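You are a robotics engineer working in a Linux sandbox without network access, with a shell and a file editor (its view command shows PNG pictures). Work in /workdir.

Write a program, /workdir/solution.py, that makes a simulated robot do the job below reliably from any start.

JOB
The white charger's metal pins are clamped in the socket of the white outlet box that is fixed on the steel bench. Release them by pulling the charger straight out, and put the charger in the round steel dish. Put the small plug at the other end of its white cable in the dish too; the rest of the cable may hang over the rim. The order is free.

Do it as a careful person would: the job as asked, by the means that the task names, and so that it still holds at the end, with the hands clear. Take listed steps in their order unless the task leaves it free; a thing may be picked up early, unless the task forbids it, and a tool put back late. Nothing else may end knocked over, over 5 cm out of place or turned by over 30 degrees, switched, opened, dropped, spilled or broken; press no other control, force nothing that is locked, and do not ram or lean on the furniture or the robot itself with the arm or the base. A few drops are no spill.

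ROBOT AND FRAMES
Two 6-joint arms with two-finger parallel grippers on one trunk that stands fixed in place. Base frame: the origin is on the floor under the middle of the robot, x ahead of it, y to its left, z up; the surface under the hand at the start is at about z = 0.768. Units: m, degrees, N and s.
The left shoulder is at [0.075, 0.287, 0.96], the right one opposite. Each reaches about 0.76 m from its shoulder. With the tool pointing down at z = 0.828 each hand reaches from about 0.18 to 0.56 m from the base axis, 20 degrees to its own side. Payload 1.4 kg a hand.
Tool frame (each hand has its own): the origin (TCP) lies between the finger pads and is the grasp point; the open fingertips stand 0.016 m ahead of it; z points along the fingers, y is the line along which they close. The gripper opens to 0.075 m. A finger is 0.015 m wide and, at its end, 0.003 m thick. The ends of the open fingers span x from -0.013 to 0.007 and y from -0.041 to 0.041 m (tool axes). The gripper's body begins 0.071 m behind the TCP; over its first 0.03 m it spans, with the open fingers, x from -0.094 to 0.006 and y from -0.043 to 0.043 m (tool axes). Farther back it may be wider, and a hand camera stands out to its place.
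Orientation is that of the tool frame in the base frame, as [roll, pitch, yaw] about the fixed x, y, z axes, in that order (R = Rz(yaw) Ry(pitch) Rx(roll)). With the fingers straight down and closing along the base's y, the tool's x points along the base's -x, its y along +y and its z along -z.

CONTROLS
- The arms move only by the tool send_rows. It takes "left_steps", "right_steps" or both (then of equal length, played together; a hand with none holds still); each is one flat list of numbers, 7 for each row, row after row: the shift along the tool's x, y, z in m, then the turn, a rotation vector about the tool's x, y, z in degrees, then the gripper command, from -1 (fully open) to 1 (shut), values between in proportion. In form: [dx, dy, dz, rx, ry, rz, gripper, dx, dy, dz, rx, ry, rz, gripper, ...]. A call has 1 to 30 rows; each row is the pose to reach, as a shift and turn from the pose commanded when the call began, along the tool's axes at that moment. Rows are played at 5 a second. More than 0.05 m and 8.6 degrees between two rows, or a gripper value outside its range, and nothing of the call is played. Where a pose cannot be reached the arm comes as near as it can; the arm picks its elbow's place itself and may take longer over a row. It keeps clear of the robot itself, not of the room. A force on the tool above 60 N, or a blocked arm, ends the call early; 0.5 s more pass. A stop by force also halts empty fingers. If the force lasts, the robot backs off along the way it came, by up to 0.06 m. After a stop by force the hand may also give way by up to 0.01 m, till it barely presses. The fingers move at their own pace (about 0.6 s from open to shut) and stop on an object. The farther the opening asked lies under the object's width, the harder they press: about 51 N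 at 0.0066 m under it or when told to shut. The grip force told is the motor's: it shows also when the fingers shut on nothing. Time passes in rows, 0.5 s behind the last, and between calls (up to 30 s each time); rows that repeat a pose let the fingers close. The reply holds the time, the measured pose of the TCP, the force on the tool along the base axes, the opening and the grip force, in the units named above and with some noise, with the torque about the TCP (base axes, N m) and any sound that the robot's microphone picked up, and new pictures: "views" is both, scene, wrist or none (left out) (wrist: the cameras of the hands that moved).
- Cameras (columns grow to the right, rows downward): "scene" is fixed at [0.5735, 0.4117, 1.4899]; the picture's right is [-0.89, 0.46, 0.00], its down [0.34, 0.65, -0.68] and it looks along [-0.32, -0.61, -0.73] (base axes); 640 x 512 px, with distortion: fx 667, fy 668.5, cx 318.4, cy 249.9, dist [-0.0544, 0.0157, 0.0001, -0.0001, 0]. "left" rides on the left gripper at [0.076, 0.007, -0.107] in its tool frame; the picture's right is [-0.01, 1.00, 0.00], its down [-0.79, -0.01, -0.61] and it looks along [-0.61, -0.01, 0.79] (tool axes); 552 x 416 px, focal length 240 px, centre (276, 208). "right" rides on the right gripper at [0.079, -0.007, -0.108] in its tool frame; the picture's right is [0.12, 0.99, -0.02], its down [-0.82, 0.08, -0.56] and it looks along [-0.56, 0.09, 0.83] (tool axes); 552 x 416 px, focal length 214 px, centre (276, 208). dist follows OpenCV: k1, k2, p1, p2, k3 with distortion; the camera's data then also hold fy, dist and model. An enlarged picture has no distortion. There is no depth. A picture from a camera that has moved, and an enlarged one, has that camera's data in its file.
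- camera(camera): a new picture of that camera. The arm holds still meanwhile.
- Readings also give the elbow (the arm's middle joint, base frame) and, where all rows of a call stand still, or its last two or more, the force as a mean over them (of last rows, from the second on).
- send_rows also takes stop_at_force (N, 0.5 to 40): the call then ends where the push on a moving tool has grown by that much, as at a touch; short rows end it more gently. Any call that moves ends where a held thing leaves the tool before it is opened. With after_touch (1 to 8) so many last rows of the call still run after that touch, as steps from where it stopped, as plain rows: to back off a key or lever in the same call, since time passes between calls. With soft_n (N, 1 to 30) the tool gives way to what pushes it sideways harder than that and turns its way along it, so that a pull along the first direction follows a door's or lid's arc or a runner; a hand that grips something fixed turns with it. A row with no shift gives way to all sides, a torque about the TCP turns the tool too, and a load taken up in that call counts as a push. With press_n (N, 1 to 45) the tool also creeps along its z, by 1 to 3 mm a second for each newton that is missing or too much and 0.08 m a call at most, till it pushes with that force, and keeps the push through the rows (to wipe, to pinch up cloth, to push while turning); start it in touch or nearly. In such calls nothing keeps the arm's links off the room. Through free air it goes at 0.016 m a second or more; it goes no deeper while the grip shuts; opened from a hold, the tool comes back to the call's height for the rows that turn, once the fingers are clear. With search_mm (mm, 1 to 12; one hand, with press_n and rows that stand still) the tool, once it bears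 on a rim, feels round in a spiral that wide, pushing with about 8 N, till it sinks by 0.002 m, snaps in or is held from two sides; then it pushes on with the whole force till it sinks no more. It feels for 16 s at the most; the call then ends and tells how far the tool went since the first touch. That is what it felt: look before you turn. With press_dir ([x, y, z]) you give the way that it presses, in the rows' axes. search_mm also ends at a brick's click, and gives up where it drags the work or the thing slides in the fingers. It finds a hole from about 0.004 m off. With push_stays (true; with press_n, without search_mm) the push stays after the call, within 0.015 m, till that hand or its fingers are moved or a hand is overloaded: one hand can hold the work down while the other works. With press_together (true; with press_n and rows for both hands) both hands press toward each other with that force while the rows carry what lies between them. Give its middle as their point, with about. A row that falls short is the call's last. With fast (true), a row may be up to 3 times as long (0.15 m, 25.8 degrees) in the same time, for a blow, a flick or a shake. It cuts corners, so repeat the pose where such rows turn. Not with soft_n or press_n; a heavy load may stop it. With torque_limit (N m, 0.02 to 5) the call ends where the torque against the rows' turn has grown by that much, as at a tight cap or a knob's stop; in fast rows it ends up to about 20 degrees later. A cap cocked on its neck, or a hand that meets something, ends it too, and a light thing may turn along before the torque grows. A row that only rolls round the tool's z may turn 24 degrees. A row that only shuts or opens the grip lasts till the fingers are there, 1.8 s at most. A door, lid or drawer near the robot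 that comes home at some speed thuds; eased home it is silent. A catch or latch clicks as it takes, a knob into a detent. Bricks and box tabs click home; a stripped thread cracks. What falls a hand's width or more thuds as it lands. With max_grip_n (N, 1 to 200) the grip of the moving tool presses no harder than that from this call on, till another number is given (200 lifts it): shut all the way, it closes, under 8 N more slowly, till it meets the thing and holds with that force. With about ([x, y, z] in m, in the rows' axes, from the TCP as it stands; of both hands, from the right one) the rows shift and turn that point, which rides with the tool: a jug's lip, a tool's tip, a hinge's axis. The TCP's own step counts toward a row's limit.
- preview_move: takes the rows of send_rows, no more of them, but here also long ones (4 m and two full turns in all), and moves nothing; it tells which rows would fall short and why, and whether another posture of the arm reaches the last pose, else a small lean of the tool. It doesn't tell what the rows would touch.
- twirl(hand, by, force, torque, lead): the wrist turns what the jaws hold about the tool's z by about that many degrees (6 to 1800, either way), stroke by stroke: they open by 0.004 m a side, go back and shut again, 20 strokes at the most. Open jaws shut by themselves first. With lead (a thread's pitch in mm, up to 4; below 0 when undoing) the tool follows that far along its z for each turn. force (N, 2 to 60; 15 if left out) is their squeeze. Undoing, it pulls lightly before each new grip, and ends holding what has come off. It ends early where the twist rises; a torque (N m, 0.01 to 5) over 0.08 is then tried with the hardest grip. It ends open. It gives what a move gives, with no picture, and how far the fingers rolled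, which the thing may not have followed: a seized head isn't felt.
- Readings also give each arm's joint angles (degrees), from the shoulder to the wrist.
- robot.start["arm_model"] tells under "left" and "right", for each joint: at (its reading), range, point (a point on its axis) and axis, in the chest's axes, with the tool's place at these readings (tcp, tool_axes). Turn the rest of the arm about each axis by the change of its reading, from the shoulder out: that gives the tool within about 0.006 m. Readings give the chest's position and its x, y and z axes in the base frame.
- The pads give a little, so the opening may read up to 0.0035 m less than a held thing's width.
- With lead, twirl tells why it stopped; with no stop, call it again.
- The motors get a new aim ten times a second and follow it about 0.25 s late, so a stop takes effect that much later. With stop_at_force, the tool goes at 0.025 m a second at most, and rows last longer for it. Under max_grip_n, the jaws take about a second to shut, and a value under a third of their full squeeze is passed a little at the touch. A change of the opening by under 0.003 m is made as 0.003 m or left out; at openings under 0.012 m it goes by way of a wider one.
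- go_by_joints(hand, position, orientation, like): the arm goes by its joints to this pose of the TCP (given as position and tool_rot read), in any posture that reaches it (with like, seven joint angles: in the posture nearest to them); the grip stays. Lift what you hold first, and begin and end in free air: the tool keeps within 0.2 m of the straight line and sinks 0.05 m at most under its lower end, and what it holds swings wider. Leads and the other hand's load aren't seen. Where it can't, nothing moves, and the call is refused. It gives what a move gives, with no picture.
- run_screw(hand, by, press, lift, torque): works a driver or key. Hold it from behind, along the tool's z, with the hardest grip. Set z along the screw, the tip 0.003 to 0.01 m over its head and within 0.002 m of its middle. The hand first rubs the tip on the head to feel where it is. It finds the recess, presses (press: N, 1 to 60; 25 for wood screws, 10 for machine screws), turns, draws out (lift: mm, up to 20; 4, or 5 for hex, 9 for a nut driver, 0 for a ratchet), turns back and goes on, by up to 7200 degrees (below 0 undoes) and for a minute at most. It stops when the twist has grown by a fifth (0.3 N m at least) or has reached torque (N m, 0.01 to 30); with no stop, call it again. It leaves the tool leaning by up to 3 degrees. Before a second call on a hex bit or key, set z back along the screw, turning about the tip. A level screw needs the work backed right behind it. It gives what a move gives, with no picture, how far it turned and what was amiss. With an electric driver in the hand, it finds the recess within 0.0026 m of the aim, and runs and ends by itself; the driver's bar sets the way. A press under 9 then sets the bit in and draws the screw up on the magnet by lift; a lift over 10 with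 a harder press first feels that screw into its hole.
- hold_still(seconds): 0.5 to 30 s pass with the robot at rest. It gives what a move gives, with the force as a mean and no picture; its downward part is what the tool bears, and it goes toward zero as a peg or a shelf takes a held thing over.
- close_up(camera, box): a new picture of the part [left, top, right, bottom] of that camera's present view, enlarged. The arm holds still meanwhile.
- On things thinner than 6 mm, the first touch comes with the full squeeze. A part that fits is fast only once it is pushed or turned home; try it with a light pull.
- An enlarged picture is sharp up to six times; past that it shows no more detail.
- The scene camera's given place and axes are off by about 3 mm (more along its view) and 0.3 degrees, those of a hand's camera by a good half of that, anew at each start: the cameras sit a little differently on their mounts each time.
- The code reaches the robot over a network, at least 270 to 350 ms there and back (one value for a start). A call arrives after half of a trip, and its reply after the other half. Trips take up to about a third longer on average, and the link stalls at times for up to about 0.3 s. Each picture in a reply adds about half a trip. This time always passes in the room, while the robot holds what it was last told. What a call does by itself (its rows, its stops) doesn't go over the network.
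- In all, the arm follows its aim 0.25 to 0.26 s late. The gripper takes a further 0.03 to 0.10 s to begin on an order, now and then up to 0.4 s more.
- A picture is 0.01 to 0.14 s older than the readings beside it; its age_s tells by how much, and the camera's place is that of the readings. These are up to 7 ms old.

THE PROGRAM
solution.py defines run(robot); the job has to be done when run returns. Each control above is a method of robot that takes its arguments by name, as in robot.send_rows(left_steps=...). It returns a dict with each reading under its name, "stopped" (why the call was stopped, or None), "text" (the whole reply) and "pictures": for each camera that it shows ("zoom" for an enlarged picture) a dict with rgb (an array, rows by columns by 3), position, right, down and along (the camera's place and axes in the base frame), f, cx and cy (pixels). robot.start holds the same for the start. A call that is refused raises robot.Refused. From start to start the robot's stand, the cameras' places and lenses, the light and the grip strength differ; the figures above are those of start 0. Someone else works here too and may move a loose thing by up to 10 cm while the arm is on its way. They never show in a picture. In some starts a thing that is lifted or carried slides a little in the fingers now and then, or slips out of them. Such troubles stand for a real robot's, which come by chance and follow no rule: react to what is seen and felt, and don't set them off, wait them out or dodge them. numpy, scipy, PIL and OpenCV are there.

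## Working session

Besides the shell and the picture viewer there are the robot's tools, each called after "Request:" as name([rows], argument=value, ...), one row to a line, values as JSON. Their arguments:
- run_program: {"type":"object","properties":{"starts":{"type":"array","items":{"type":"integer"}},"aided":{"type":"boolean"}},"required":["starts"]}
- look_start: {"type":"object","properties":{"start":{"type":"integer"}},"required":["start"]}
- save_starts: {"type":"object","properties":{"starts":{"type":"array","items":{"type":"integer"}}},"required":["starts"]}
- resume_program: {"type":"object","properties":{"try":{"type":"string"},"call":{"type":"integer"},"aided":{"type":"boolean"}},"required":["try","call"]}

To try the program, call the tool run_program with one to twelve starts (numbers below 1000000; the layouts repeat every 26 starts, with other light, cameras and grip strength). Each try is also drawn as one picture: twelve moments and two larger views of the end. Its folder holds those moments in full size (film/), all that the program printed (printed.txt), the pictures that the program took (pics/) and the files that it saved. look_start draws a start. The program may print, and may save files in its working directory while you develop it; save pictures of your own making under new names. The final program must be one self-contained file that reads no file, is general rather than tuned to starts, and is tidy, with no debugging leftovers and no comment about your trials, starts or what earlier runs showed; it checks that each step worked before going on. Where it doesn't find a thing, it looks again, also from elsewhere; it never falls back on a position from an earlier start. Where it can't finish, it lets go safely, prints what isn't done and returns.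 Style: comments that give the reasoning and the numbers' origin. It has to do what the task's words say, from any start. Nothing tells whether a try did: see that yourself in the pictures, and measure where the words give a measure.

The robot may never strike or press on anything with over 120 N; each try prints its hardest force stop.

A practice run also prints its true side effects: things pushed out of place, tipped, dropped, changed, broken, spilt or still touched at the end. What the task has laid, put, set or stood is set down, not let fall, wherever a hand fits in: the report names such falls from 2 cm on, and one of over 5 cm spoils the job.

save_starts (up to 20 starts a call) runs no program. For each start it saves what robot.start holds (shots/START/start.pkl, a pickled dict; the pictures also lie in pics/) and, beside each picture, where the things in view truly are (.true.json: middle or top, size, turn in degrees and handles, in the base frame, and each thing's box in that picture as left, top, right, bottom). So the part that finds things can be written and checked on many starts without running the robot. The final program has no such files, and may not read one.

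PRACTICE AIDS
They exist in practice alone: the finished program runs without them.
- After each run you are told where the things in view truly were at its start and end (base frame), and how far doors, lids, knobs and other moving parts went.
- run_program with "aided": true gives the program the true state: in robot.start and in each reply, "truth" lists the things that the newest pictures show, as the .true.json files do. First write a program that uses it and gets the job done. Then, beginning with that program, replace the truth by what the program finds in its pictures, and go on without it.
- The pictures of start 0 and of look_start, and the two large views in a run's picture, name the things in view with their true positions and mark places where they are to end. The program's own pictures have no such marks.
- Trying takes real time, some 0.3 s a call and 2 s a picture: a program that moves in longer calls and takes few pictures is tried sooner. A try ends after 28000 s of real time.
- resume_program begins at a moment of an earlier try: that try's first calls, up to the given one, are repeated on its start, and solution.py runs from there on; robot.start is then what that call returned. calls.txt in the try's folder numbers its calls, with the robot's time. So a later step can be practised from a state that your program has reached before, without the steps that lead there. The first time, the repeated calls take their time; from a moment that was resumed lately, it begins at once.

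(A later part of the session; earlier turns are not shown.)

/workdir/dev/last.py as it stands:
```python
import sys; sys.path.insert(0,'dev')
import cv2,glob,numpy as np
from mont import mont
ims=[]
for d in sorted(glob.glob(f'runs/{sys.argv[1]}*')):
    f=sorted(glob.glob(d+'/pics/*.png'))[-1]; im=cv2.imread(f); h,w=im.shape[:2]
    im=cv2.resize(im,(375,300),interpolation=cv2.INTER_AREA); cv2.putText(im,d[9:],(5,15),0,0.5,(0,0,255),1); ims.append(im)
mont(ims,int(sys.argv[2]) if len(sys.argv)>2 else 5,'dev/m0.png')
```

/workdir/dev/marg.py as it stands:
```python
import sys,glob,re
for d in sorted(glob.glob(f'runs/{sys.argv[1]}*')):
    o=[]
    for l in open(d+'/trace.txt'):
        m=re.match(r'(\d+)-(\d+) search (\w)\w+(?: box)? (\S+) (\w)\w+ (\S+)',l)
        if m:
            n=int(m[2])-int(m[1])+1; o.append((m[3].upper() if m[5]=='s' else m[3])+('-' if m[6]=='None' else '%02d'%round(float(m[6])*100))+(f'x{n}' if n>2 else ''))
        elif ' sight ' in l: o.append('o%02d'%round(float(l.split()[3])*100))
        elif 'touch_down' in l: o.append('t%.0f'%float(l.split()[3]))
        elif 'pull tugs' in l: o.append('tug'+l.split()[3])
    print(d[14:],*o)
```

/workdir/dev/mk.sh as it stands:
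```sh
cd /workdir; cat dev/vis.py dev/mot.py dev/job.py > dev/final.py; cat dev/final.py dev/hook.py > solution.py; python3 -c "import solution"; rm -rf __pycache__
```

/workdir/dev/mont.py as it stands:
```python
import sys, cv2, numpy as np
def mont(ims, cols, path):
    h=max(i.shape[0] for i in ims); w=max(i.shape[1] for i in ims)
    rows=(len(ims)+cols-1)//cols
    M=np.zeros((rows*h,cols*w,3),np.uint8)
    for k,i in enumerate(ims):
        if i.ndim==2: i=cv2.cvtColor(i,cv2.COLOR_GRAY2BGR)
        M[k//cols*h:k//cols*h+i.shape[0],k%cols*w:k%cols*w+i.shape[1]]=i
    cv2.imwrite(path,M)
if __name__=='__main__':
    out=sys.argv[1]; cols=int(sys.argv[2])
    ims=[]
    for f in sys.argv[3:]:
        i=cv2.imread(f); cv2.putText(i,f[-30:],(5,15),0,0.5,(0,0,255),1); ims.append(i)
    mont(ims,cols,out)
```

```bash
cd /workdir && python3 dev/marg.py 026; python3 dev/last.py 026 4
```

```text
2042 O53x3 D53x5 P45 o48 p49 p38 t3 d42 t3 D51 P28 o51 o62 o61 tug6 d52 t-1 D48 P- p-x3 p-x4 p49 C63
2043 O50 D68x3 P50 o50 p45 p30 t0 d50 t1 D65 P50 o43 o63 o55 tug5 t-0 D64 P47 C67 c66 c55 t1 d55 t0 D63 P50 C40
2044 O54 D67x3 P41 o47 p54 p58 t2 d54 t8 D66 P60 o50 o63 o60 tug6 t1 D64 P58 C58 c69 c40 t5 d46 t7 D64 P- p43 C50x3
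2046 O53 D68x3 P49 o44 p45 p42 t-3 d63 t-1 D66 P49 o47 o51 o49 tug6 t4 D67 P47 C59 c63 c44 t-1 d50 t-2 D64 P- p39 C48
2049 O60 D70 P53 o52 p40 p38 t2 d51 t3 D69 P59 o59 o60 tug6 t1 D70 P54 C50 c64 c42 t3 d47 t1 D67 P60 C43
2050 O45 D47 P-x36 P25x36 o44 p47 p46 p33 t0 d32 t-1 D46 P55 o48 o57 o57 tug8 d39 t-1 D44 P54 C58
2070 O43 D59 P53 o50 p47 p49 t0 d52 t8 D55 P50 o50 o62 o60 tug6 t4 D55 P51 C63 c66 c38 t1 d53 d49 t11 D49 P45 C62
2075 O49 D61x4 P53 o51 p51 p47 t3 d51 t4 D62 P47 o65 o66 tug6 t5 D61 P47 C65 c65 c40 t2 d49 t3 D59 P44 C46
```

View /workdir/dev/m0.png

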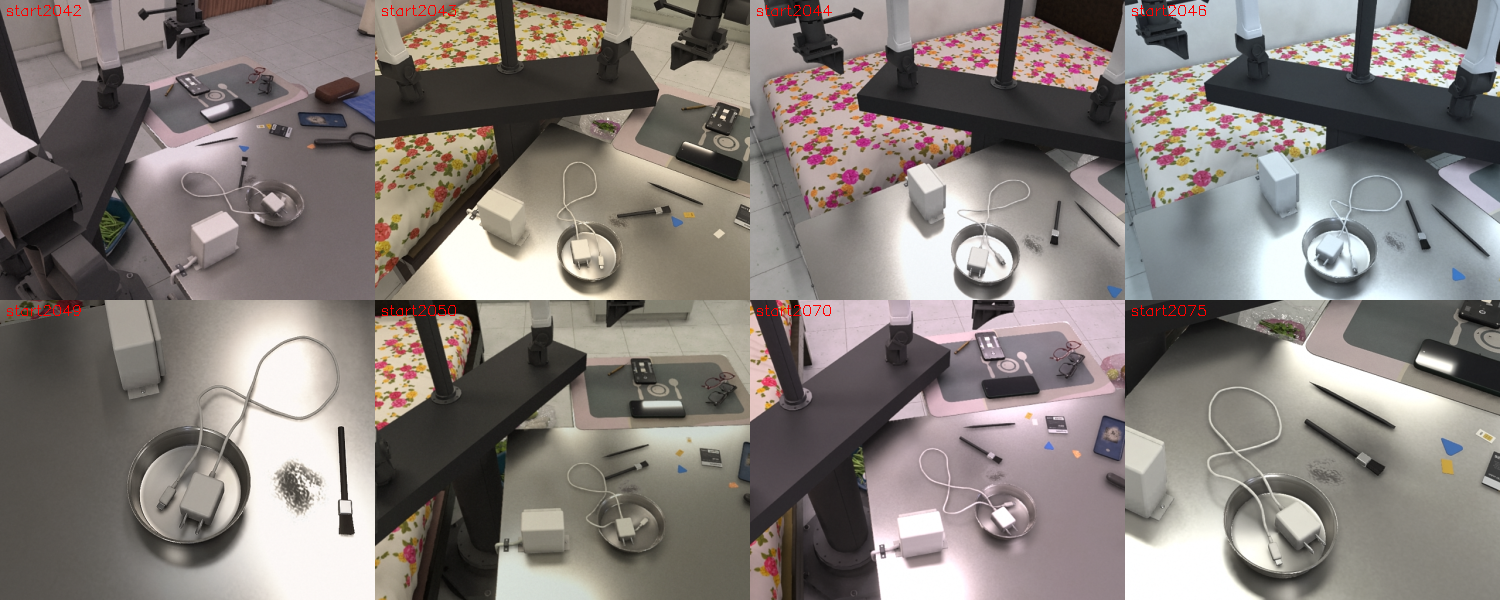

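```bash
cd /workdir && sh dev/mk.sh && cmp dev/final.py dev/sol_024.py; wc -l dev/final.py; awk 'length>120' dev/final.py; sed -n 1,420p dev/final.py
```

```text
1154 dev/final.py
"""Pulls the charger out of the outlet box, and puts it and the plug of its cable in the steel dish.

Things are found by matching the outlines of simple models to the edges in enlarged pictures. The scene
camera lays out the bench. The hands are read some degrees off, so each first corrects itself by a look at
the fixed outlet box, and looks again just before it grips or sets down. Heights are settled by touch.
After each step, or any trouble, the bench is surveyed anew, and what is not in the dish is fetched.

Units are m, degrees and N. Axes are the columns of 3 x 3 arrays, in the base frame unless told otherwise.
"""

from contextlib import suppress
from dataclasses import dataclass, replace

import cv2
import numpy as np
from scipy.spatial.transform import Rotation

X, Y, Z = np.eye(3)
FULL_OPENING = 0.075
# A finger's outline as (x, z, thickness) in the tool frame: tip and root as told, the taper as the cameras
# show it. Its back is straight; toward -x it spreads into a wing.
FINGER = np.array([[0.006, -0.1, 0.025], [0.006, -0.058, 0.025], [0.006, -0.029, 0.011], [0.006, -0.008, 0.007],
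                   [0.005, 0.015, 0.003], [-0.011, 0.013, 0.003], [-0.03, -0.005, 0.007], [-0.05, -0.024, 0.01],
                   [-0.07, -0.038, 0.014], [-0.09, -0.046, 0.018], [-0.094, -0.1, 0.025]])


# ------------------------------------------------------------------------------------------ geometry

def unit(v):
    return v / np.maximum(np.linalg.norm(v, axis=-1, keepdims=True), 1e-12)


def dot(a, b):
    return (a * b).sum(-1)


def flat(v):
    """The length of vectors as seen from above."""
    return np.hypot(v[..., 0], v[..., 1])


def bearing(v):
    """The direction of vectors as seen from above."""
    return np.degrees(np.arctan2(v[..., 1], v[..., 0]))


def tilt(v):
    """The angle between a line and the vertical."""
    return np.degrees(np.arctan2(flat(v), abs(v[..., 2])))


def wrap(degrees):
    return (degrees + 180) % 360 - 180


def turn(axis, degrees):
    return cv2.Rodrigues(axis * np.radians(degrees))[0]


def turn_of(matrix):
    """The rotation vector, in degrees."""
    return Rotation.from_matrix(matrix).as_rotvec(degrees=True)


def slid(v, sight, height):
    """Points or directions, moved along a line of sight to a height."""
    return v + sight * (height - v[..., 2:]) / sight[2]


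def grid(*values):
    """All combinations of the values, one to a row."""
    return np.stack(np.meshgrid(*values, indexing='ij'), -1).reshape(-1, len(values))


def lattice(low, high):
    """3 x 3 x 3 points that fill a box."""
    return grid(*np.linspace(low, high, 3).T)


def upright(heading, lean=0.0, roll=0.0):
    """Tool axes with the fingers down and their wings (tool -x) toward the heading, which the tips lean to."""
    angles = np.stack(np.broadcast_arrays(heading, roll, np.negative(lean)), -1)
    return Rotation.from_euler('ZXY', angles, degrees=True).as_matrix() * [-1, 1, -1]


# ------------------------------------------------------------------------------------------ pictures

class View:
    """A picture with its camera. Only edges are used: on glaring steel, white may look light or dark."""

    AXES = 'right', 'down', 'along'
    BINS = 12  # directions of edges, 15 degrees apart

    def __init__(self, picture):
        self.grey = picture['rgb'].astype(np.float32).mean(2)
        self.eye = np.array(picture['position'], float)
        self.axes = np.array([picture[name] for name in self.AXES], float)
        self.focal = np.array([picture['f'], picture.get('fy', picture['f'])])
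        self.centre = np.array([picture['cx'], picture['cy']])
        self.dist = picture.get('dist')
        self.size = np.array(self.grey.shape[::-1])
        self.clear = np.ones(self.grey.shape, np.uint8)
        smooth = cv2.GaussianBlur(self.grey, (0, 0), 1.0)
        self.slope = np.dstack([cv2.Scharr(smooth, -1, 1, 0), cv2.Scharr(smooth, -1, 0, 1)]) / 32
        self.faint = max(3 * np.median(np.linalg.norm(self.slope, axis=2)), 1.0)  # what the grain reaches
        self.fields = {}

    def project(self, points):
        local = (points - self.eye) @ self.axes.T
        plane = local[..., :2] / np.maximum(local[..., 2:], 1e-3)
        if self.dist is not None:
            r2 = np.minimum((plane ** 2).sum(-1, keepdims=True), 2)
            plane = plane * (1 + r2 * (self.dist[0] + r2 * (self.dist[1] + r2 * self.dist[4])))
        return plane * self.focal + self.centre

    def scale(self, point):
        """Pixels to the metre at that point."""
        return self.focal[0] / max((point - self.eye) @ self.axes[2], 0.02)

    def hide(self, points):
        """Marks what a convex body covers as telling nothing."""
        hull = cv2.convexHull(np.clip(self.project(points), -2e4, 2e4).astype(np.int32))
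        cv2.fillConvexPoly(self.clear, hull, 0)
        cv2.polylines(self.clear, [hull], True, 0, int(self.focal[0] * 0.04))  # a margin of about a degree

    def index(self, pixels, margin=2):
        """Rows, columns, and whether the picture shows these pixels."""
        at = np.rint(pixels).astype(int)
        inside = ((at >= margin) & (at < self.size - margin)).all(-1)
        at = at * inside[..., None]
        return at[..., 1], at[..., 0], inside & (self.clear[at[..., 1], at[..., 0]] > 0)

    def field(self, slack):
        """For each pixel and direction, how surely an edge runs that way within `slack` pixels."""
        slack = round(2 ** (round(2 * np.log2(max(slack, 1))) / 2), 1)  # in half octaves, so that few are needed
        if slack not in self.fields:
            # The top hat drops the broad slopes of glare and shadow. Well above the grain, all edges count alike.
            steep = cv2.morphologyEx(np.linalg.norm(self.slope, axis=2), cv2.MORPH_TOPHAT, np.ones((11, 11)))
            whole = [np.rint(self.slope[..., k] * 64).astype(np.int16) for k in (0, 1)]
            thin = cv2.Canny(*whole, 32 * self.faint, 32 * self.faint, L2gradient=True)
            angle = np.arctan2(self.slope[..., 0], -self.slope[..., 1])
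            strength = (thin > 0) * self.clear * steep ** 2 / (steep ** 2 + self.faint ** 2)
            layers = [strength * np.cos(angle - np.pi * k / self.BINS) ** 16 for k in range(self.BINS)]
            layers = [cv2.GaussianBlur(layer.astype(np.float32), (0, 0), slack) for layer in layers]
            layers = np.minimum(np.dstack(layers) * slack * np.sqrt(2 * np.pi), 1)
            self.fields[slack] = layers - layers.mean(2, keepdims=True)  # clutter has no one direction
        return self.fields[slack]

    def response(self, points, tangents, slack):
        """For bits of outline: how surely an edge runs along each, and whether it is in sight."""
        pixels = self.project(points)
        way = self.project(points + 0.001 * tangents) - pixels
        k = np.rint(bearing(way) * self.BINS / 180).astype(int) % self.BINS
        rows, columns, shown = self.index(pixels)
        return self.field(slack)[rows, columns, k] * shown, shown

    def nearest_edges(self, points, tangents, reach):
        """For bits of outline: their pixels, their normals, how far along these an edge lies, and how good it is."""
        pixels = self.project(points)
        normal = unit(self.project(points + 0.001 * tangents) - pixels)[:, ::-1] * [1, -1]
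        steps = np.arange(-np.ceil(2 * reach) - 1, np.ceil(2 * reach) + 1.1, 0.5)
        probes = (pixels[:, None] + steps[:, None] * normal[:, None]).astype(np.float32)
        slope = cv2.remap(self.slope, probes, None, cv2.INTER_LINEAR, borderMode=cv2.BORDER_REPLICATE)
        across = dot(slope, normal[:, None]) ** 2
        good = across / (across + self.faint ** 2) * (across / (dot(slope, slope) + 1e-9)) ** 6  # half at 20 degrees
        good[:, 1:-1] *= (across[:, 1:-1] >= across[:, :-2]) & (across[:, 1:-1] > across[:, 2:])
        good[:, [0, -1]] = 0
        good *= np.exp(-0.5 * (steps / reach) ** 2)
        return pixels, normal, steps[good.argmax(1)], good.max(1) * self.index(pixels)[2]


# -------------------------------------------------------------------------------------------- things

def pooled(parts, axis=-1):
    """The geometric mean of the scores of an outline's parts, so that a missing one tells."""
    return (np.maximum(parts, 0) + 0.05).prod(axis) ** (1 / parts.shape[axis]) - 0.05


class Shape:
    """A model in its own frame. Each tells its `edges` as seen from an eye, and the `distance` of points."""

    def likeness(self, view, thing):
        """How well the picture within the outline suits the thing, from 0 to 1."""
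        return 1.0


class Blocks(Shape):
    """A shape of rounded blocks, each (x from, x to, half width, z from, z to, edge radius, weight)."""

    def __init__(self, blocks, spacing):
        self.limits = np.array([[[b[0], -b[2], b[3]], [b[1], b[2], b[4]]] for b in blocks])
        rows = []
        for number, ((low, high), (*_, radius, weight)) in enumerate(zip(self.limits, blocks)):
            half = (high - low) / 2 - radius
            for k, a, b in grid([0, 1, 2], [-1, 1], [-1, 1]):
                along, first, second = np.roll(np.eye(3), -k, 0) * [[1], [a], [b]]
                count = round(2 * half[k] / spacing)
                for share in (2 * np.arange(count) + 1) / max(count, 1) - 1:
                    core = (low + high) / 2 + half * (first + second + share * along)
                    rows.append([*core, *along, *first, *second, radius, weight, number])
        rows = np.array(rows)
        self.core, self.along, self.first, self.second = np.split(rows[:, :12], 4, 1)
        self.radius, self.weight, self.owner = rows[:, 12:].T

    def edges(self, eye):
        """Points, directions, weights and part numbers of the edges seen from the eye. Creases are often faint."""
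        sight = unit(eye - self.core) + 1e-9
        a, b = dot(self.first, sight)[:, None], dot(self.second, sight)[:, None]
        crease = (a > 0) & (b > 0)
        outward = unit(np.where(crease, self.first + self.second, self.first * abs(b) + self.second * abs(a)))
        points = self.core + self.radius[:, None] * outward
        weights = self.weight * np.where(crease, 0.5, (a > 0) | (b > 0))[:, 0]
        for number, (low, high) in enumerate(self.limits):  # drop the points that another block hides
            t = (np.array([low + 0.0004, high - 0.0004])[:, None] - points) / sight
            enter, leave = t.min(0).max(1), t.max(0).min(1)
            weights = weights * ((self.owner == number) | (leave < np.maximum(enter, 0)))
        seen = weights > 0
        return points[seen], self.along[seen], weights[seen], np.zeros(seen.sum(), int)

    def distance(self, points):
        """From the nearest block; negative inside it."""
        over = np.maximum(self.limits[:, 0] - points[..., None, :], points[..., None, :] - self.limits[:, 1])
        return (np.linalg.norm(np.maximum(over, 0), axis=-1) + np.minimum(over.max(-1), 0)).min(-1)


class OutletSought(Blocks):
    """The outlet box with the charger in it, for the search. Any corner of floor tiles fits half a box, and the
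    box fits itself back to front. So five parts must all show: front, back, both sides, and the charger."""

    def edges(self, eye):
        points, tangents, weights, _ = super().edges(eye)
        parts = np.where(tangents[:, 1] > 0, points[:, 0] > self.limits[0, :, 0].mean(), 2 + (points[:, 1] > 0))
        return points, tangents, weights, np.where(points[:, 0] > 0.001, 0, 1 + parts)

    def likeness(self, view, thing):
        """A sliver of the charger, under a third of its 50 points, proves little."""
        return np.clip((self.edges(thing.to_own(view.eye))[3] == 0).sum() / 16, 0.7, 1)


class CableEnd(Blocks):
    """Charger or plug, about the middle of its white body: blocks on one axis, each (x from, x to, width, height,
    edge radius, weight). They are the body, the strain relief toward +x, the metal toward -x, and some cable."""

    def __init__(self, blocks, spacing):
        super().__init__([(a, b, w / 2, -h / 2, h / 2, *rest) for a, b, w, h, *rest in blocks], spacing)
        self.half = self.limits[0, 1]
        self.body = np.concatenate([lattice(low, high) for low, high in self.limits[:3]])

    def facing(self, eye):
        """The normal of that long face of the body which shows best, and the way across the body in the picture."""
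        normal = Z if abs(eye[2]) * self.half[1] > abs(eye[1]) * self.half[2] else Y
        return np.sign(eye @ normal) * normal, unit(np.array([0, -eye[2], eye[1]]))

    def edges(self, eye):
        """Any bundle of lines fits the long sides. So the outline has six parts that must all show: the body's
        two ends, its two sides, and the two sides of the cable. Its lower edges lie in shade and count little."""
        points, tangents, weights, _ = super().edges(eye)
        normal, across = self.facing(eye)
        metal, tail = points[:, 0] < -self.half[0] - 1e-6, points[:, 0] > self.half[0] + 1e-6
        side = tangents[:, 0] > 0
        weights = np.where(metal | tail, weights, np.where(points @ normal > 0, 1, 0.25))
        weights = weights * np.where(side, 1, (tangents @ across) ** 4)
        return points, tangents, weights, np.where(side, 2 + (points @ across > 0) + 2 * tail, points[:, 0] > 0)

    def likeness(self, view, thing):
        """Face and strain relief are of one matt plastic: even, and unlike what lies on either side of them.
        Seen edge-on, the body is much like any rod, so such poses count less."""
        normal, across = self.facing(thing.to_own(view.eye))
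        breadth = abs(across) @ self.half
        face = (grid(np.linspace(-0.7, 0.7, 6), [-0.4, 0, 0.4]) @ [X, np.cross(X, normal)] + normal) * self.half
        relief = np.outer(self.limits[1, 1, 0] - np.linspace(0.002, 0.006, 3), X) + 0.001 * thing.axes[2]
        line, aside = np.outer(np.linspace(-0.7, 2.2, 10), X * self.half), (breadth + 0.002) * across
        own, left, right = (view.grey[view.index(view.project(thing.to_base(points)))[:2]]
                            for points in (np.r_[face, relief], line + aside, line - aside))
        grain = 0.07 * own.mean() + 1  # with the shading of the round parts
        contrast = min(abs(left - own.mean()).mean(), abs(right - own.mean()).mean())
        return min(breadth / self.half[1], 1) * min(contrast / grain, 1) / (1 + (own.std() / grain / 2) ** 2)


class Bowl(Shape):
    """The dish at size 1, about the middle of its foot. A loop of the cable can pass for one ring, so two must
    show: the rim, and the edge of the floor."""

    RADIUS, HEIGHT, FLOOR_RADIUS, FLOOR = 0.074, 0.0415, 0.062, 0.0125  # as measured in enlarged pictures

    def edges(self, eye):
        angle = np.linspace(0, 2 * np.pi, 72, endpoint=False)
        ring = np.c_[np.cos(angle), np.sin(angle), 0 * angle]
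        floor = ring * self.FLOOR_RADIUS + self.FLOOR * Z
        sight = eye - floor
        seen = flat(floor + sight * (self.HEIGHT - self.FLOOR) / sight[:, 2:]) < self.RADIUS - 0.005
        points = np.r_[ring * self.RADIUS + (self.HEIGHT - 0.001) * Z, floor[seen]]
        parts = np.repeat([0, 1], [len(ring), seen.sum()])
        return points, np.cross(Z, np.r_[ring, ring[seen]]), np.ones(len(points)), parts

    def distance(self, points):
        """From the sloping wall."""
        wall = np.array([self.RADIUS - self.FLOOR_RADIUS, self.HEIGHT - self.FLOOR])
        off = np.stack([flat(points) - self.FLOOR_RADIUS, points[..., 2] - self.FLOOR], -1)
        return flat(off - np.clip(off @ wall / (wall @ wall), -0.4, 1)[..., None] * wall) - 0.002


@dataclass(eq=False)
class Thing:
    """A shape at a pose."""

    shape: object
    place: np.ndarray
    axes: np.ndarray
    size: float = 1.0
    score: float = 0.0

    def to_base(self, points):
        return self.place + np.multiply(points, self.size) @ self.axes.T

    def to_own(self, points):
        return (points - self.place) @ self.axes / self.size

    def within(self, place, axes):
        """The same thing, told in the frame of that pose."""
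        return replace(self, place=(self.place - place) @ axes, axes=axes.T @ self.axes)

    def carried(self, place, axes):
        """The reverse of `within`."""
        return replace(self, place=place + axes @ self.place, axes=axes @ self.axes)

    def changed(self, change, pivot):
        """Shifted, turned (radians) about the pivot and enlarged by seven numbers."""
        grown = replace(self, place=(self.place - pivot) * (1 + change[6]), size=self.size * (1 + change[6]))
        return grown.carried(pivot + change[:3], cv2.Rodrigues(change[3:6])[0])

    def distance(self, points):
        return self.shape.distance(self.to_own(points)) * self.size

    def edges(self, view):
        """Points and directions of the outline, and their weights, one column for each of its parts."""
        points, tangents, weights, parts = self.shape.edges(self.to_own(view.eye))
        weights = weights[:, None] * np.eye(parts.max() + 1)[parts]
        return self.to_base(points), tangents @ self.axes.T, weights / (weights.sum(0) + 1e-9)

    def match(self, view):
        """How well the picture bears the pose out. Up to two fifths of the thing may be out of sight."""
        points, tangents, weights = self.edges(view)
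        response, shown = view.response(points, tangents, 1.4)
        return pooled(response @ weights / np.maximum(shown @ weights, 0.6)) * self.shape.likeness(view, self)


def better(*finds):
    """The find with the best score. Any of them may be None."""
    return max(filter(None, finds), key=lambda found: found.score, default=None)


def snap(view, thing, pivot, spread, change, slack):
    """Draws the outline onto the nearest edges, by least squares with a shrinking reach."""
    for reach in np.geomspace(max(slack, 2), 1.5, 10):
        points, tangents, weights = thing.changed(change, pivot).edges(view)
        pixels, normal, miss, good = view.nearest_edges(points, tangents, reach)
        pull = np.stack([dot(view.project(points + 1e-4 * axis) - pixels, normal) for axis in (X, Y, Z)], 1) / 1e-4
        lever = points - pivot - change[:3]
        slopes = np.c_[pull, np.cross(lever, pull), dot(lever, pull)]
        weighted = slopes.T * weights.mean(1) * len(weights) * good / reach ** 2
        change = change + np.linalg.solve(weighted @ slopes + np.diag(spread ** -2),
                                          weighted @ miss - change / spread ** 2)
    return change


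def fit(view, thing, spread, slack, pivot=None, tries=1000, keep=4):
    """The best pose near a guess. `spread` is the guess's doubt: three shifts, three turns about the pivot, size.

    Poses drawn from that doubt are scored with `slack` m of tolerance, and the best few are snapped.
    """
    pivot = thing.place if pivot is None else pivot
    spread = np.maximum(np.r_[spread[:3], np.radians(spread[3:6]), spread[6]], 1e-5)
    changes = np.random.default_rng(0).normal(size=(tries, 7)) * spread
    changes[0] = 0
    points, tangents, weights = thing.edges(view)
    slack = slack * view.scale(points.mean(0))
    every = max(len(points) // 100, 1)
    turns = Rotation.from_rotvec(-changes[:, 3:6]).as_matrix()
    moved = pivot + changes[:, None, :3] + (points[::every] - pivot) @ turns * (1 + changes[:, 6, None, None])
    scores = pooled(view.response(moved, tangents[::every] @ turns, slack)[0] @ weights[::every] * every)
    found = []
    for change in changes[np.argsort(-scores)[:keep]]:
        change = snap(view, thing, pivot, spread, change, slack)
        found.append(thing.changed(change, pivot))
        found[-1].score = found[-1].match(view) - 0.003 * ((change / spread) ** 2).sum()  # ties go to the nearer
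    return better(*found)


def sweep(view, variants, low, high, step, keep):
    """Slides each variant over a level grid and returns the best poses. The variants share their look-ups,
    which are rounded to the grid and to 15 degrees."""
    middle, count = (low + high) / 2, ((high - low)[:2] / step).astype(int)
    outlines = [variant.carried(middle, np.eye(3)).edges(view) for variant in variants]
    pad = int(max(flat(points - middle).max() for points, _, _ in outlines) / step) + 2
    cells = low + step * grid(*(np.arange(-pad, n + pad) for n in count), [0]).reshape(*(count + 2 * pad), 3)
    slack = 0.7 * step * view.scale(middle)
    layers, best, which = {}, np.full(count, -1, np.float32), np.zeros(count, int)
    for number, (points, tangents, weights) in enumerate(outlines):
        parts = np.zeros((weights.shape[1], *count), np.float32)
        ways = np.rint(bearing(slid(tangents, view.eye - middle, 0)) / 15) % 12
        for (i, j, level), way, weight in zip(np.rint((points - middle) / step).astype(int), ways, weights):
            if (level, way) not in layers:
                layers[level, way] = view.response(cells + level * step * Z, turn(Z, 15 * way)[:, 0], slack)[0]
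            parts[weight.argmax()] += float(weight.max()) * layers[level, way][pad + i:, pad + j:][:count[0], :count[1]]
        total = pooled(parts, 0)
        which[total > best] = number
        best = np.maximum(best, total)
    peaks = np.argwhere(best == cv2.dilate(best, np.ones((5, 5))))
    peaks = peaks[np.argsort(-best[tuple(peaks.T)])[:keep]]
    return [variants[which[i, j]].carried(cells[pad + i, pad + j], np.eye(3)) for i, j in peaks]


@dataclass(eq=False)
class Kind:
    """How to look for one kind of thing.

    A score is roughly the share of the outline that shows as clean edge: about half for the thing itself,
    as white has little contrast on steel, and up to a quarter for clutter.
    """
```

```bash
cd /workdir && sed -n 420,800p dev/final.py
```

```text
    """

    name: str
    variants: list  # the ways in which it may stand on the plane z = 0
    step: float  # of the search grid, m
    detail: float  # pixels to the metre at which it is judged
    spread: list  # for fit
    sure: float  # the score that counts as found

    def is_plain(self, found):
        """Whether a find is so good that there is no need to look on for a better one."""
        return found is not None and found.score > 1.2 * self.sure


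def lying(shape, tilts):
    """The shape at every heading, for each pair of pitch and roll."""
    angles = [(yaw, *tilt) for tilt in tilts for yaw in range(0, 360, 10)]
    frames = Rotation.from_euler('ZYX', angles, degrees=True).as_matrix()
    return [Thing(shape, abs(axes[2]) @ shape.half * Z, axes) for axes in frames]


# Sizes as measured in enlarged pictures. The outlet's origin is under its face plate, with x out of the socket.
BOX_BLOCKS = [(-0.0595, -0.0085, 0.0455, 0, 0.0975, 0.0025, 1),  # housing
              (-0.0085, 0, 0.0415, 0.0105, 0.094, 0.0015, 1),  # face plate
              (-0.0545, -0.0155, 0.0595, 0, 0.002, 0.0005, 0.6)]  # feet
FULL_BLOCKS = BOX_BLOCKS + [(0, 0.0465, 0.019, 0.039, 0.065, 0.0045, 1)]  # with the charger
SEAT = np.array([0.02325, 0, 0.052])  # where the charger's origin is while it is plugged in
EMPTY_OUTLET = Blocks(BOX_BLOCKS, spacing=0.005)
FULL_OUTLET = Blocks(FULL_BLOCKS, spacing=0.005)
SOUGHT_OUTLET = OutletSought(FULL_BLOCKS, spacing=0.005)
CHARGER_SHAPE = CableEnd([(-0.02325, 0.02325, 0.038, 0.026, 0.0045, 1),
                          (0.021, 0.0345, 0.006, 0.006, 0.0029, 2),
                          (-0.04, -0.02325, 0.021, 0.004, 0.001, 0),
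                          (0.033, 0.05, 0.003, 0.003, 0.0014, 2)], spacing=0.003)
PLUG_SHAPE = CableEnd([(-0.0104, 0.0104, 0.0114, 0.0064, 0.0013, 1),
                       (0.009, 0.019, 0.0042, 0.0042, 0.002, 1.3),
                       (-0.0178, -0.0104, 0.0082, 0.0024, 0.001, 0.4),
                       (0.017, 0.032, 0.003, 0.003, 0.0014, 0.8)], spacing=0.0015)

OUTLET = Kind('outlet box', [Thing(SOUGHT_OUTLET, 0 * Z, turn(Z, yaw)) for yaw in range(0, 360, 6)],
              0.003, 1000, [0.005, 0.005, 0.005, 0, 0, 3, 0], 0.3)
DISH = Kind('dish', [Thing(Bowl(), 0 * Z, np.eye(3), size) for size in np.arange(0.9, 1.13, 0.02)],
            0.002, 1500, [0.002, 0.002, 0.001, 0, 0, 0, 0.015], 0.3)
CHARGER = Kind('charger', lying(CHARGER_SHAPE, [(0, 0), (0, 90)]),
               0.002, 1500, [0.002, 0.002, 0, 8, 8, 4, 0.03], 0.25)
PLUG = Kind('plug', lying(PLUG_SHAPE, [(0, 0)] + [(-15, roll) for roll in range(-72, 73, 36)]),  # the cable tilts it
            0.001, 2400, [0.001, 0.001, 0, 10, 10, 4, 0.04], 0.25)


# ---------------------------------------------------------------------------------------------- arms

class Trouble(Exception):
    """A step did not work out. The job answers by letting go safely and looking again."""


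class Arm:
    """Closed-form kinematics. Angles in degrees: swing, lift, elbow, wrist pitch, wrist yaw, spin."""

    def __init__(self, start, name):
        model = start['arm_model'][name]
        real = np.any(model['axis'], axis=1)  # one of the seven readings is no joint
        chest, origin = np.array(start['chest axes']), np.array(start['chest position'])
        points, axes = np.array(model['point'])[real] @ chest + origin, unit(np.array(model['axis'])[real] @ chest)
        tcp, tool = np.array(model['tcp']) @ chest + origin, (np.array(model['tool_axes']) @ chest).T
        self.base, shoulder, elbow, wrist = points[:4]
        cross = points[5] + axes[5] * ((points[4] - points[5]) @ axes[5])  # where the last two axes meet
        self.cross = (cross - tcp) @ tool
        self.shoulder = np.array([np.hypot(*(shoulder - self.base)[:2]), shoulder[2]])
        self.links = np.linalg.norm([elbow - shoulder, wrist - elbow, cross - wrist], axis=1)
        # The told ranges, turned into the sense and zero that these angles have.
        side = unit(np.cross(Z, cross - self.base))
        sense = np.sign((axes * [Z, side, side, side, np.cross(cross - wrist, side), -tool[:, 2]]).sum(1))
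        travel = np.array(model['range'])[real] - np.array(model['at'])[real, None]
        self.low, self.high = np.sort(self.solve(tcp, tool)[0][:, None] + sense[:, None] * travel).T

    def solve(self, place, axes):
        """Angles for tool poses, and the reach left in m. Beyond its reach the arm points at the pose."""
        upper, fore, short = self.links
        cross = place + axes @ self.cross
        side = unit(np.cross(Z, cross - self.base))
        finger, wing = axes[..., 2], -axes[..., 0]
        link = unit(finger - dot(finger, side)[..., None] * side)
        ahead = np.cross(link, side)
        spin = np.arctan2(dot(np.cross(wing, ahead), finger), dot(wing, ahead))
        pitch = np.pi - np.arctan2(dot(link, np.cross(side, Z)), -link[..., 2])
        out = flat(cross - self.base) - short * np.sin(pitch) - self.shoulder[0]
        up = cross[..., 2] - short * np.cos(pitch) - self.shoulder[1]
        span = np.hypot(out, up)
        bend = np.arccos(np.clip((span ** 2 - upper ** 2 - fore ** 2) / (2 * upper * fore), -1, 0.99))
        lift = np.arctan2(out, up) - np.arctan2(fore * np.sin(bend), upper + fore * np.cos(bend))
        swing = np.arctan2(-side[..., 0], side[..., 1])
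        angles = [swing, lift, bend, pitch - lift - bend, np.arcsin(dot(finger, side)), spin]
        return np.degrees(np.stack(angles, -1)), upper + fore - span

    def pose(self, angles):
        """The place and axes of the tool at these angles."""
        slopes = np.radians(np.cumsum(angles[1:4]))
        out, up = self.shoulder + np.array([np.sin(slopes), np.cos(slopes)]) @ self.links
        swing = turn(Z, angles[0])
        axes = swing @ turn(Y, angles[1:4].sum()) @ turn(X, -angles[4]) @ turn(Z, -angles[5])
        return self.base * [1, 1, 0] + swing @ [out, 0, up] - axes @ self.cross, axes

    def jacobian(self, angles, point):
        """Shift (m) of a point given in the tool frame, and turn (degrees), per degree of each joint."""
        place, axes = self.pose(angles)
        nudged = [self.pose(angles + 1e-3 * joint) for joint in np.eye(6)]
        return np.transpose([np.r_[p - place + (a - axes) @ point, turn_of(a @ axes.T)] for p, a in nudged]) / 1e-3


class Hand:
    """One arm with its gripper and camera.

    The fingers truly lie millimetres and degrees from where they are read. That error is kept as `bias`:
    an offset for each joint, which carries over from posture to posture, and a shift, which takes up the
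    scene camera's own error. All poses that go in and out are true ones in this sense.
    """

    def __init__(self, robot, name):
        self.robot, self.name, self.arm = robot, name, Arm(robot.start, name)
        self.side = np.sign(self.arm.base[1])
        self.bias = np.zeros(9)
        self.doubt = np.diag([1, 3, 5, 5, 3, 3, 0.005, 0.005, 0.005]) ** 2  # the told error, most where joints sag
        self.calibrated = False
        self.load = None  # the held Thing, in the tool frame
        self.note(robot.start)
        self.aim, self.opening = self.joints, self.width
        place, axes = self.arm.pose(self.joints)
        self.picture = robot.start['pictures'][name]
        # The camera in the tool frame: its place, and its three axes.
        self.mount = np.array([self.picture['position'] - place, *(self.picture[k] for k in View.AXES)]) @ axes

    def note(self, reply):
        self.reply = reply
        axes = Rotation.from_euler('xyz', reply[self.name + '_tool_rot'], degrees=True).as_matrix()
        self.joints = self.arm.solve(np.array(reply[self.name + '_position']), axes)[0]
        self.width = reply[self.name + '_grip_width']

    def pose(self, joints=None):
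        place, axes = self.arm.pose((self.joints if joints is None else joints) + self.bias[:6])
        return place + self.bias[6:], axes

    def joints_for(self, place, axes):
        return self.arm.solve(place - self.bias[6:], axes)[0] - self.bias[:6]

    def spare(self, place, axes):
        """How far poses are inside the arm's range, in m; a degree of joint travel counts as 2.5 mm."""
        angles, reach = self.arm.solve(place - self.bias[6:], axes)
        angles = angles - self.bias[:6]
        return np.minimum(reach, 0.0025 * np.minimum(angles - self.arm.low, self.arm.high - angles).min(-1))

    def learn(self, seen, known, point):
        """Kalman update of the bias: a fixed thing that is `known` was `seen` by the hand's camera."""
        for _ in range(2):  # the second round removes what the linearisation left
            place, axes = self.pose()
            local = seen.within(place, axes)
            slopes = np.c_[self.arm.jacobian(self.joints + self.bias[:6], local.to_base(point)), np.eye(6, 3)]
            miss = np.r_[known.to_base(point) - seen.to_base(point), turn_of(known.axes @ seen.axes.T)]
            self.doubt = self.doubt + np.diag([0.2] * 6 + [0.0015] * 3) ** 2  # it drifts with posture and load
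            noise = np.diag([0.001] * 3 + [0.7] * 3) ** 2  # of the sighting: a pixel or two
            gain = self.doubt @ slopes.T @ np.linalg.inv(slopes @ self.doubt @ slopes.T + noise)
            self.bias, self.doubt = self.bias + gain @ miss, self.doubt - gain @ slopes @ self.doubt
            seen = local.carried(*self.pose())
        self.calibrated = True

    def body(self, opening):
        """Point clouds in the tool frame: a block round the camera, the two fingers, and any load."""
        x, z, thick = np.concatenate([np.linspace(a, b, 3, endpoint=False) for a, b in zip(FINGER, FINGER[1:])]).T
        finger = np.r_[np.c_[x, opening / 2 + 0 * x, z], np.c_[x, opening / 2 + thick, z]]
        camera = self.mount[0] + lattice([-0.03, -0.022, -0.025], [0.03, 0.022, 0.003]) @ self.mount[1:]
        return [camera, finger, finger * [1, -1, 1]] + ([self.load.to_base(self.load.shape.body)] if self.load else [])

    def resting(self, frames, point, target):
        """TCP places that put a point of the tool over the target, and the fingertips or the load level with it."""
        lowest = (frames[:, 2] @ np.concatenate(self.body(self.width if self.load else 0.012)).T).min(1)
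        return np.c_[(target - frames @ point)[:, :2], target[..., 2] - lowest]

    def view(self, picture=None):
        """A picture of this hand's camera at its true pose, with the fingers and the load masked."""
        place, axes = self.pose()
        eye, *ways = self.mount @ axes.T
        view = View({**(picture or self.picture), 'position': place + eye, **dict(zip(View.AXES, ways))})
        for cloud in self.body(self.width)[1:] + [lattice([-0.094, -0.05, -0.12], [0.006, 0.05, -0.06])]:
            view.hide(place + cloud @ axes.T)
        return view

    def play(self, path, **options):
        """Sends joint aims as rows. They are kept off the joints' ends and off the straight elbow."""
        path = np.clip(path, np.maximum(self.arm.low + 2, [-180, -180, 8, -180, -180, -180]), self.arm.high - 2)
        longest = np.array([0.045, 8.0]) * (3 if options.get('fast') else 1)  # just under a row's limits
        steps = []
        for start, end in zip([self.aim, *path], path):
            (p, a), (q, b) = self.arm.pose(start), self.arm.pose(end)
            count = int((np.linalg.norm([q - p, turn_of(a.T @ b)], axis=1) / longest).max()) + 1
            steps += list(np.linspace(start, end, count + 1)[1:])
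        squeeze = np.clip(1 - 2 * self.opening / FULL_OPENING, -1, 1)
        for first in range(0, len(steps), 30):
            part = steps[first:first + 30]
            origin, frame = self.arm.pose(self.aim)
            rows = [[*(p - origin) @ frame, *turn_of(frame.T @ a), squeeze] for p, a in map(self.arm.pose, part)]
            try:
                self.note(self.robot.send_rows(**{self.name + '_steps': np.ravel(rows).tolist()}, **options))
            except self.robot.Refused as refusal:
                raise Trouble(str(refusal)) from refusal
            self.aim = part[-1]
            if self.reply['stopped'] or 'out of reach' in self.reply['text']:
                self.aim = self.joints
                raise Trouble(self.reply['stopped'] or 'a pose was out of reach')

    def go(self, place, axes, pace=0.03, within=None):
        """Moves the TCP in a straight line, `pace` m a row. With `within`, makes up for the joints' friction."""
        goal, start = self.joints_for(place, axes), self.pose(self.aim)[0]
        count = int(max(np.linalg.norm(place - start) / pace, np.abs(goal - self.aim).max() / 8)) + 2
        path = [self.joints_for(p, self.pose(q)[1])
                for p, q in zip(np.linspace(start, place, count), np.linspace(self.aim, goal, count))]
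        self.play(path[1:] + [goal] * 2)
        for _ in range(5 if within else 0):
            if np.linalg.norm(place - self.pose()[0]) < within:
                break
            self.play([self.aim + np.clip(goal - self.joints, -1.5, 1.5)] * 2)

    def grip(self, opening):
        self.opening = opening
        self.play([self.aim] * 4)  # 0.8 s, as the fingers take up to 0.6 s

    def eased(self, place, axes, pivot):
        """The pose tilted outward about the pivot by as little as brings it well within reach."""
        tilts = np.array([turn(unit(np.cross(place - self.arm.base, Z)), degrees) for degrees in range(0, 56, 2)])
        places, frames = pivot + tilts @ (place - pivot), tilts @ axes
        best = np.minimum(self.spare(places, frames), 0.015).argmax()
        return places[best], frames[best]

    def rise(self, height, pace=0.02):
        """Straight up, till the TCP is that high."""
        place, axes = self.pose(self.aim)
        if place[2] < height - 0.005:
            place = np.r_[place[:2], height]
            self.go(*self.eased(place, axes, place), pace)

    def stowed(self, swing):
        """A pose close to the shoulder, some 0.23 m over the bench, and swung outward by so many degrees."""
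        axes = upright(self.side * swing)
        return np.r_[self.arm.base[:2], 1.0] - 0.22 * axes[:, 0], axes

    def stow(self, swing):
        place, axes = self.stowed(swing)
        if np.linalg.norm(self.pose()[0] - place) > 0.03:
            self.rise(place[2] - 0.03)
            self.go(place, axes, 0.04)

    def touch_down(self, height):
        """Sinks till something carries the hand, and returns how far the TCP then is over the expected height.

        The force reading is too rough for this, but the soft arm just stops: 15 mm of aim beyond a touch
        press with some 4 N. Friction can hold it up as long, so a stop that comes early gets 30 mm.
        5 mm stay on a load; 10 mm stay on open fingers, to keep their tips down while they shut.
        """
        aims, heights = [self.aim], [self.pose()[0][2]]
        while heights[-1] > height - 0.02:
            place, axes = self.pose(self.aim)
            self.play([self.joints_for(place - 0.005 * Z, axes)])
            aims.append(self.aim)
            heights.append(self.pose()[0][2])
            steps = 3 if heights[-1] < height + 0.008 else 6
            if len(heights) > steps and heights[-1 - steps] - heights[-1] < 0.0013 * steps:  # a quarter of the way
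                touch = np.argmax(np.array(heights) < heights[-1] + 0.0012)
                self.play(aims[:touch + (2 if self.load else 3)][-1:])
                if heights[-1] > height + 0.02:
                    raise Trouble('something is in the way under the hand')
                return heights[-1] - height
        raise Trouble('nothing to touch where it was expected')


# ------------------------------------------------------------------------------------------- the job

MIDDLE = np.array([0.37, 0, 0.768])  # of the told reach, at the bench's told height; the outlet box gives the real one
TIPS = np.array([-0.002, 0, 0.015])  # midway between the fingertips, in the tool frame
SAFE = 0.14  # TCP over the bench at which the whole hand passes over the outlet box
PLAY = 0.022  # the fingers come down this much wider than the thing: 11 mm a side for the aim's error
RELEASE = 0.013  # and they open by this much to let go, which leaves them room in the dish
MOVED = 0.015  # two looks at a thing at rest differ by less, given the cameras' told errors
STIFFNESS = np.array([80, 80, 80, 10, 10, 10])  # N m a radian: each joint's torque over its lag
SWINGS = 35, -40, 70  # where an arm may be parked, in degrees outward, best first
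ATTEMPTS = 7  # for each of plug and charger


def shortfall(value, wanted, scale):
    """A cost that sets in where a value falls below what is wanted, and is 1 when `scale` below it."""
    return (np.maximum(wanted - value, 0) / scale) ** 2


def excess(value, limit, scale):
    """The same for a value that rises above a limit."""
    return shortfall(-value, -limit, scale)


class Job:
    """The plug goes first, while the dish has room for the fingers; the charger then weighs the cable down.
    Each attempt begins with a fresh look, so a thing that slipped or was moved is simply fetched again."""

    def __init__(self, robot):
        self.robot = robot
        self.hands = [Hand(robot, 'left'), Hand(robot, 'right')]
        self.scene = View(robot.start['pictures']['scene'])
        self.bench = MIDDLE[2]
        self.outlet = self.dish = self.first_showing = None
        self.last_seen = {}  # a Thing for each of PLUG and CHARGER
        self.attempts = {PLUG: 0, CHARGER: 0}
        self.undone = [PLUG, CHARGER]

    # ---- looking

    def close_up(self, point, detail, hand=None):
        """A picture round a point with `detail` pixels to the metre, by the scene camera or a hand's."""
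        plain = hand.view() if hand else self.scene
        half = plain.size / 2 / np.clip(detail / plain.scale(point), 1, 6)  # sharp up to six times
        middle = np.clip(plain.project(point), half, plain.size - half)
        box = np.r_[middle - half, middle + half].astype(int).tolist()
        picture = self.robot.close_up(camera=hand.name if hand else 'scene', box=box)['pictures']['zoom']
        return hand.view(picture) if hand else View(picture)

    def in_dish(self, place, inset=0.0):
        """Whether a place is, from above, within the middle of the dish's sloping wall."""
        return self.dish is not None and flat(place - self.dish.place) < Bowl.RADIUS * self.dish.size - 0.006 - inset

    def lies_in_dish(self, thing):
        return self.in_dish(thing.place, thing.shape.half[1])

    def ground(self, place):
        """The point of the bench, or of the dish's floor, under a place."""
        return np.r_[place[:2], self.bench + Bowl.FLOOR * self.in_dish(place)]

    def settled(self, thing, eye):
        """One picture tells little of a small thing's distance and tilt: it is laid level on what is under it."""
        sight, on_side = thing.place - eye, abs(thing.axes[2, 1]) > abs(thing.axes[2, 2])
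        axes = turn(Z, bearing(slid(thing.axes[:, 0], sight, 0))) @ turn(X, 90 * on_side)
        place = slid(thing.place, sight, self.ground(thing.place)[2] + abs(axes[2]) @ thing.shape.half)
        return replace(thing, place=place, axes=axes, size=1.0)

    def search(self, kind, hint, radius, hand=None):
        """Looks outward from the hint, picture by picture, for a thing that stands at the hint's height."""
        spots = hint + grid(*[np.arange(-radius, radius + 0.001, 0.02)] * 2, [0])
        spots = spots[np.argsort(flat(spots - hint))]
        plain = hand.view() if hand else self.scene
        nearest = np.min([flat(spots - h.arm.base) for h in self.hands], axis=0)
        in_reach = (nearest < 0.7) & (spots[:, 0] > 0.18)  # the told reach, at the bench's height
        spots = spots[(flat(spots - hint) < radius + 0.01) & in_reach & plain.index(plain.project(spots))[2]]
        best, middle = None, 10 * kind.step * Z  # a thing is some 20 steps high and ends 30 from its origin
        while len(spots):
            window = plain.size / 2 - 30 * kind.step * kind.detail
            apart = flat(spots - spots[0])
            view = self.close_up(spots[apart < window[0] / kind.detail].mean(0) + middle, kind.detail, hand)
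            for low, high in self.outlet.shape.limits if self.outlet else ():  # its white edges would mislead
                view.hide(self.outlet.to_base(lattice(low, high)))
            covered = (abs(view.project(spots + middle) - view.size / 2) < window).all(1)
            covered = (apart < 0.05) | covered & (apart < 0.25)
            low, high = spots[covered].min(0) - 0.015 * (X + Y), spots[covered].max(0) + 0.015 * (X + Y)
            for guess in sweep(view, kind.variants, low, high, kind.step, keep=10):
                found = fit(view, guess, kind.spread, 0.7 * kind.step)
                if found.score > kind.sure:
                    best = better(best, found)
            spots = spots[~covered]
            if kind.is_plain(best):  # it may yet be a false fit to the real thing, so its surroundings are finished
                spots = spots[flat(spots - best.place) < 30 * kind.step]
        return self.settled(best, plain.eye) if best and kind in (PLUG, CHARGER) else best

    def park(self, spot, rank=0):
        """Swings each arm out of the scene camera's line of sight to the spot. Rank 1 is the second best way."""
        sight = unit(self.scene.eye - spot)
        for hand in self.hands:
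            middles = np.array([hand.stowed(swing)[0] + 0.13 * Z for swing in SWINGS])
            gaps = np.minimum(np.linalg.norm(np.cross(middles - spot, sight), axis=1), 0.22)
            hand.stow(SWINGS[np.argsort(-gaps, kind='stable')[rank]])

    def hover(self, hand, point, swing=0.0):
        """Points the fingers at a spot from 0.15 m off, which puts it in the free half of the hand's picture."""
        for other in self.hands:
            if other is not hand and other.joints[0] * other.side < 0:  # parked inward, it would be in the way
                other.stow(SWINGS[0])
        axes = upright(bearing(point - hand.arm.base) + np.clip(wrap(swing), -100, 100))
        place, axes = hand.eased(point + 0.15 * Z, axes, point)
        hand.rise(self.bench + SAFE)
```

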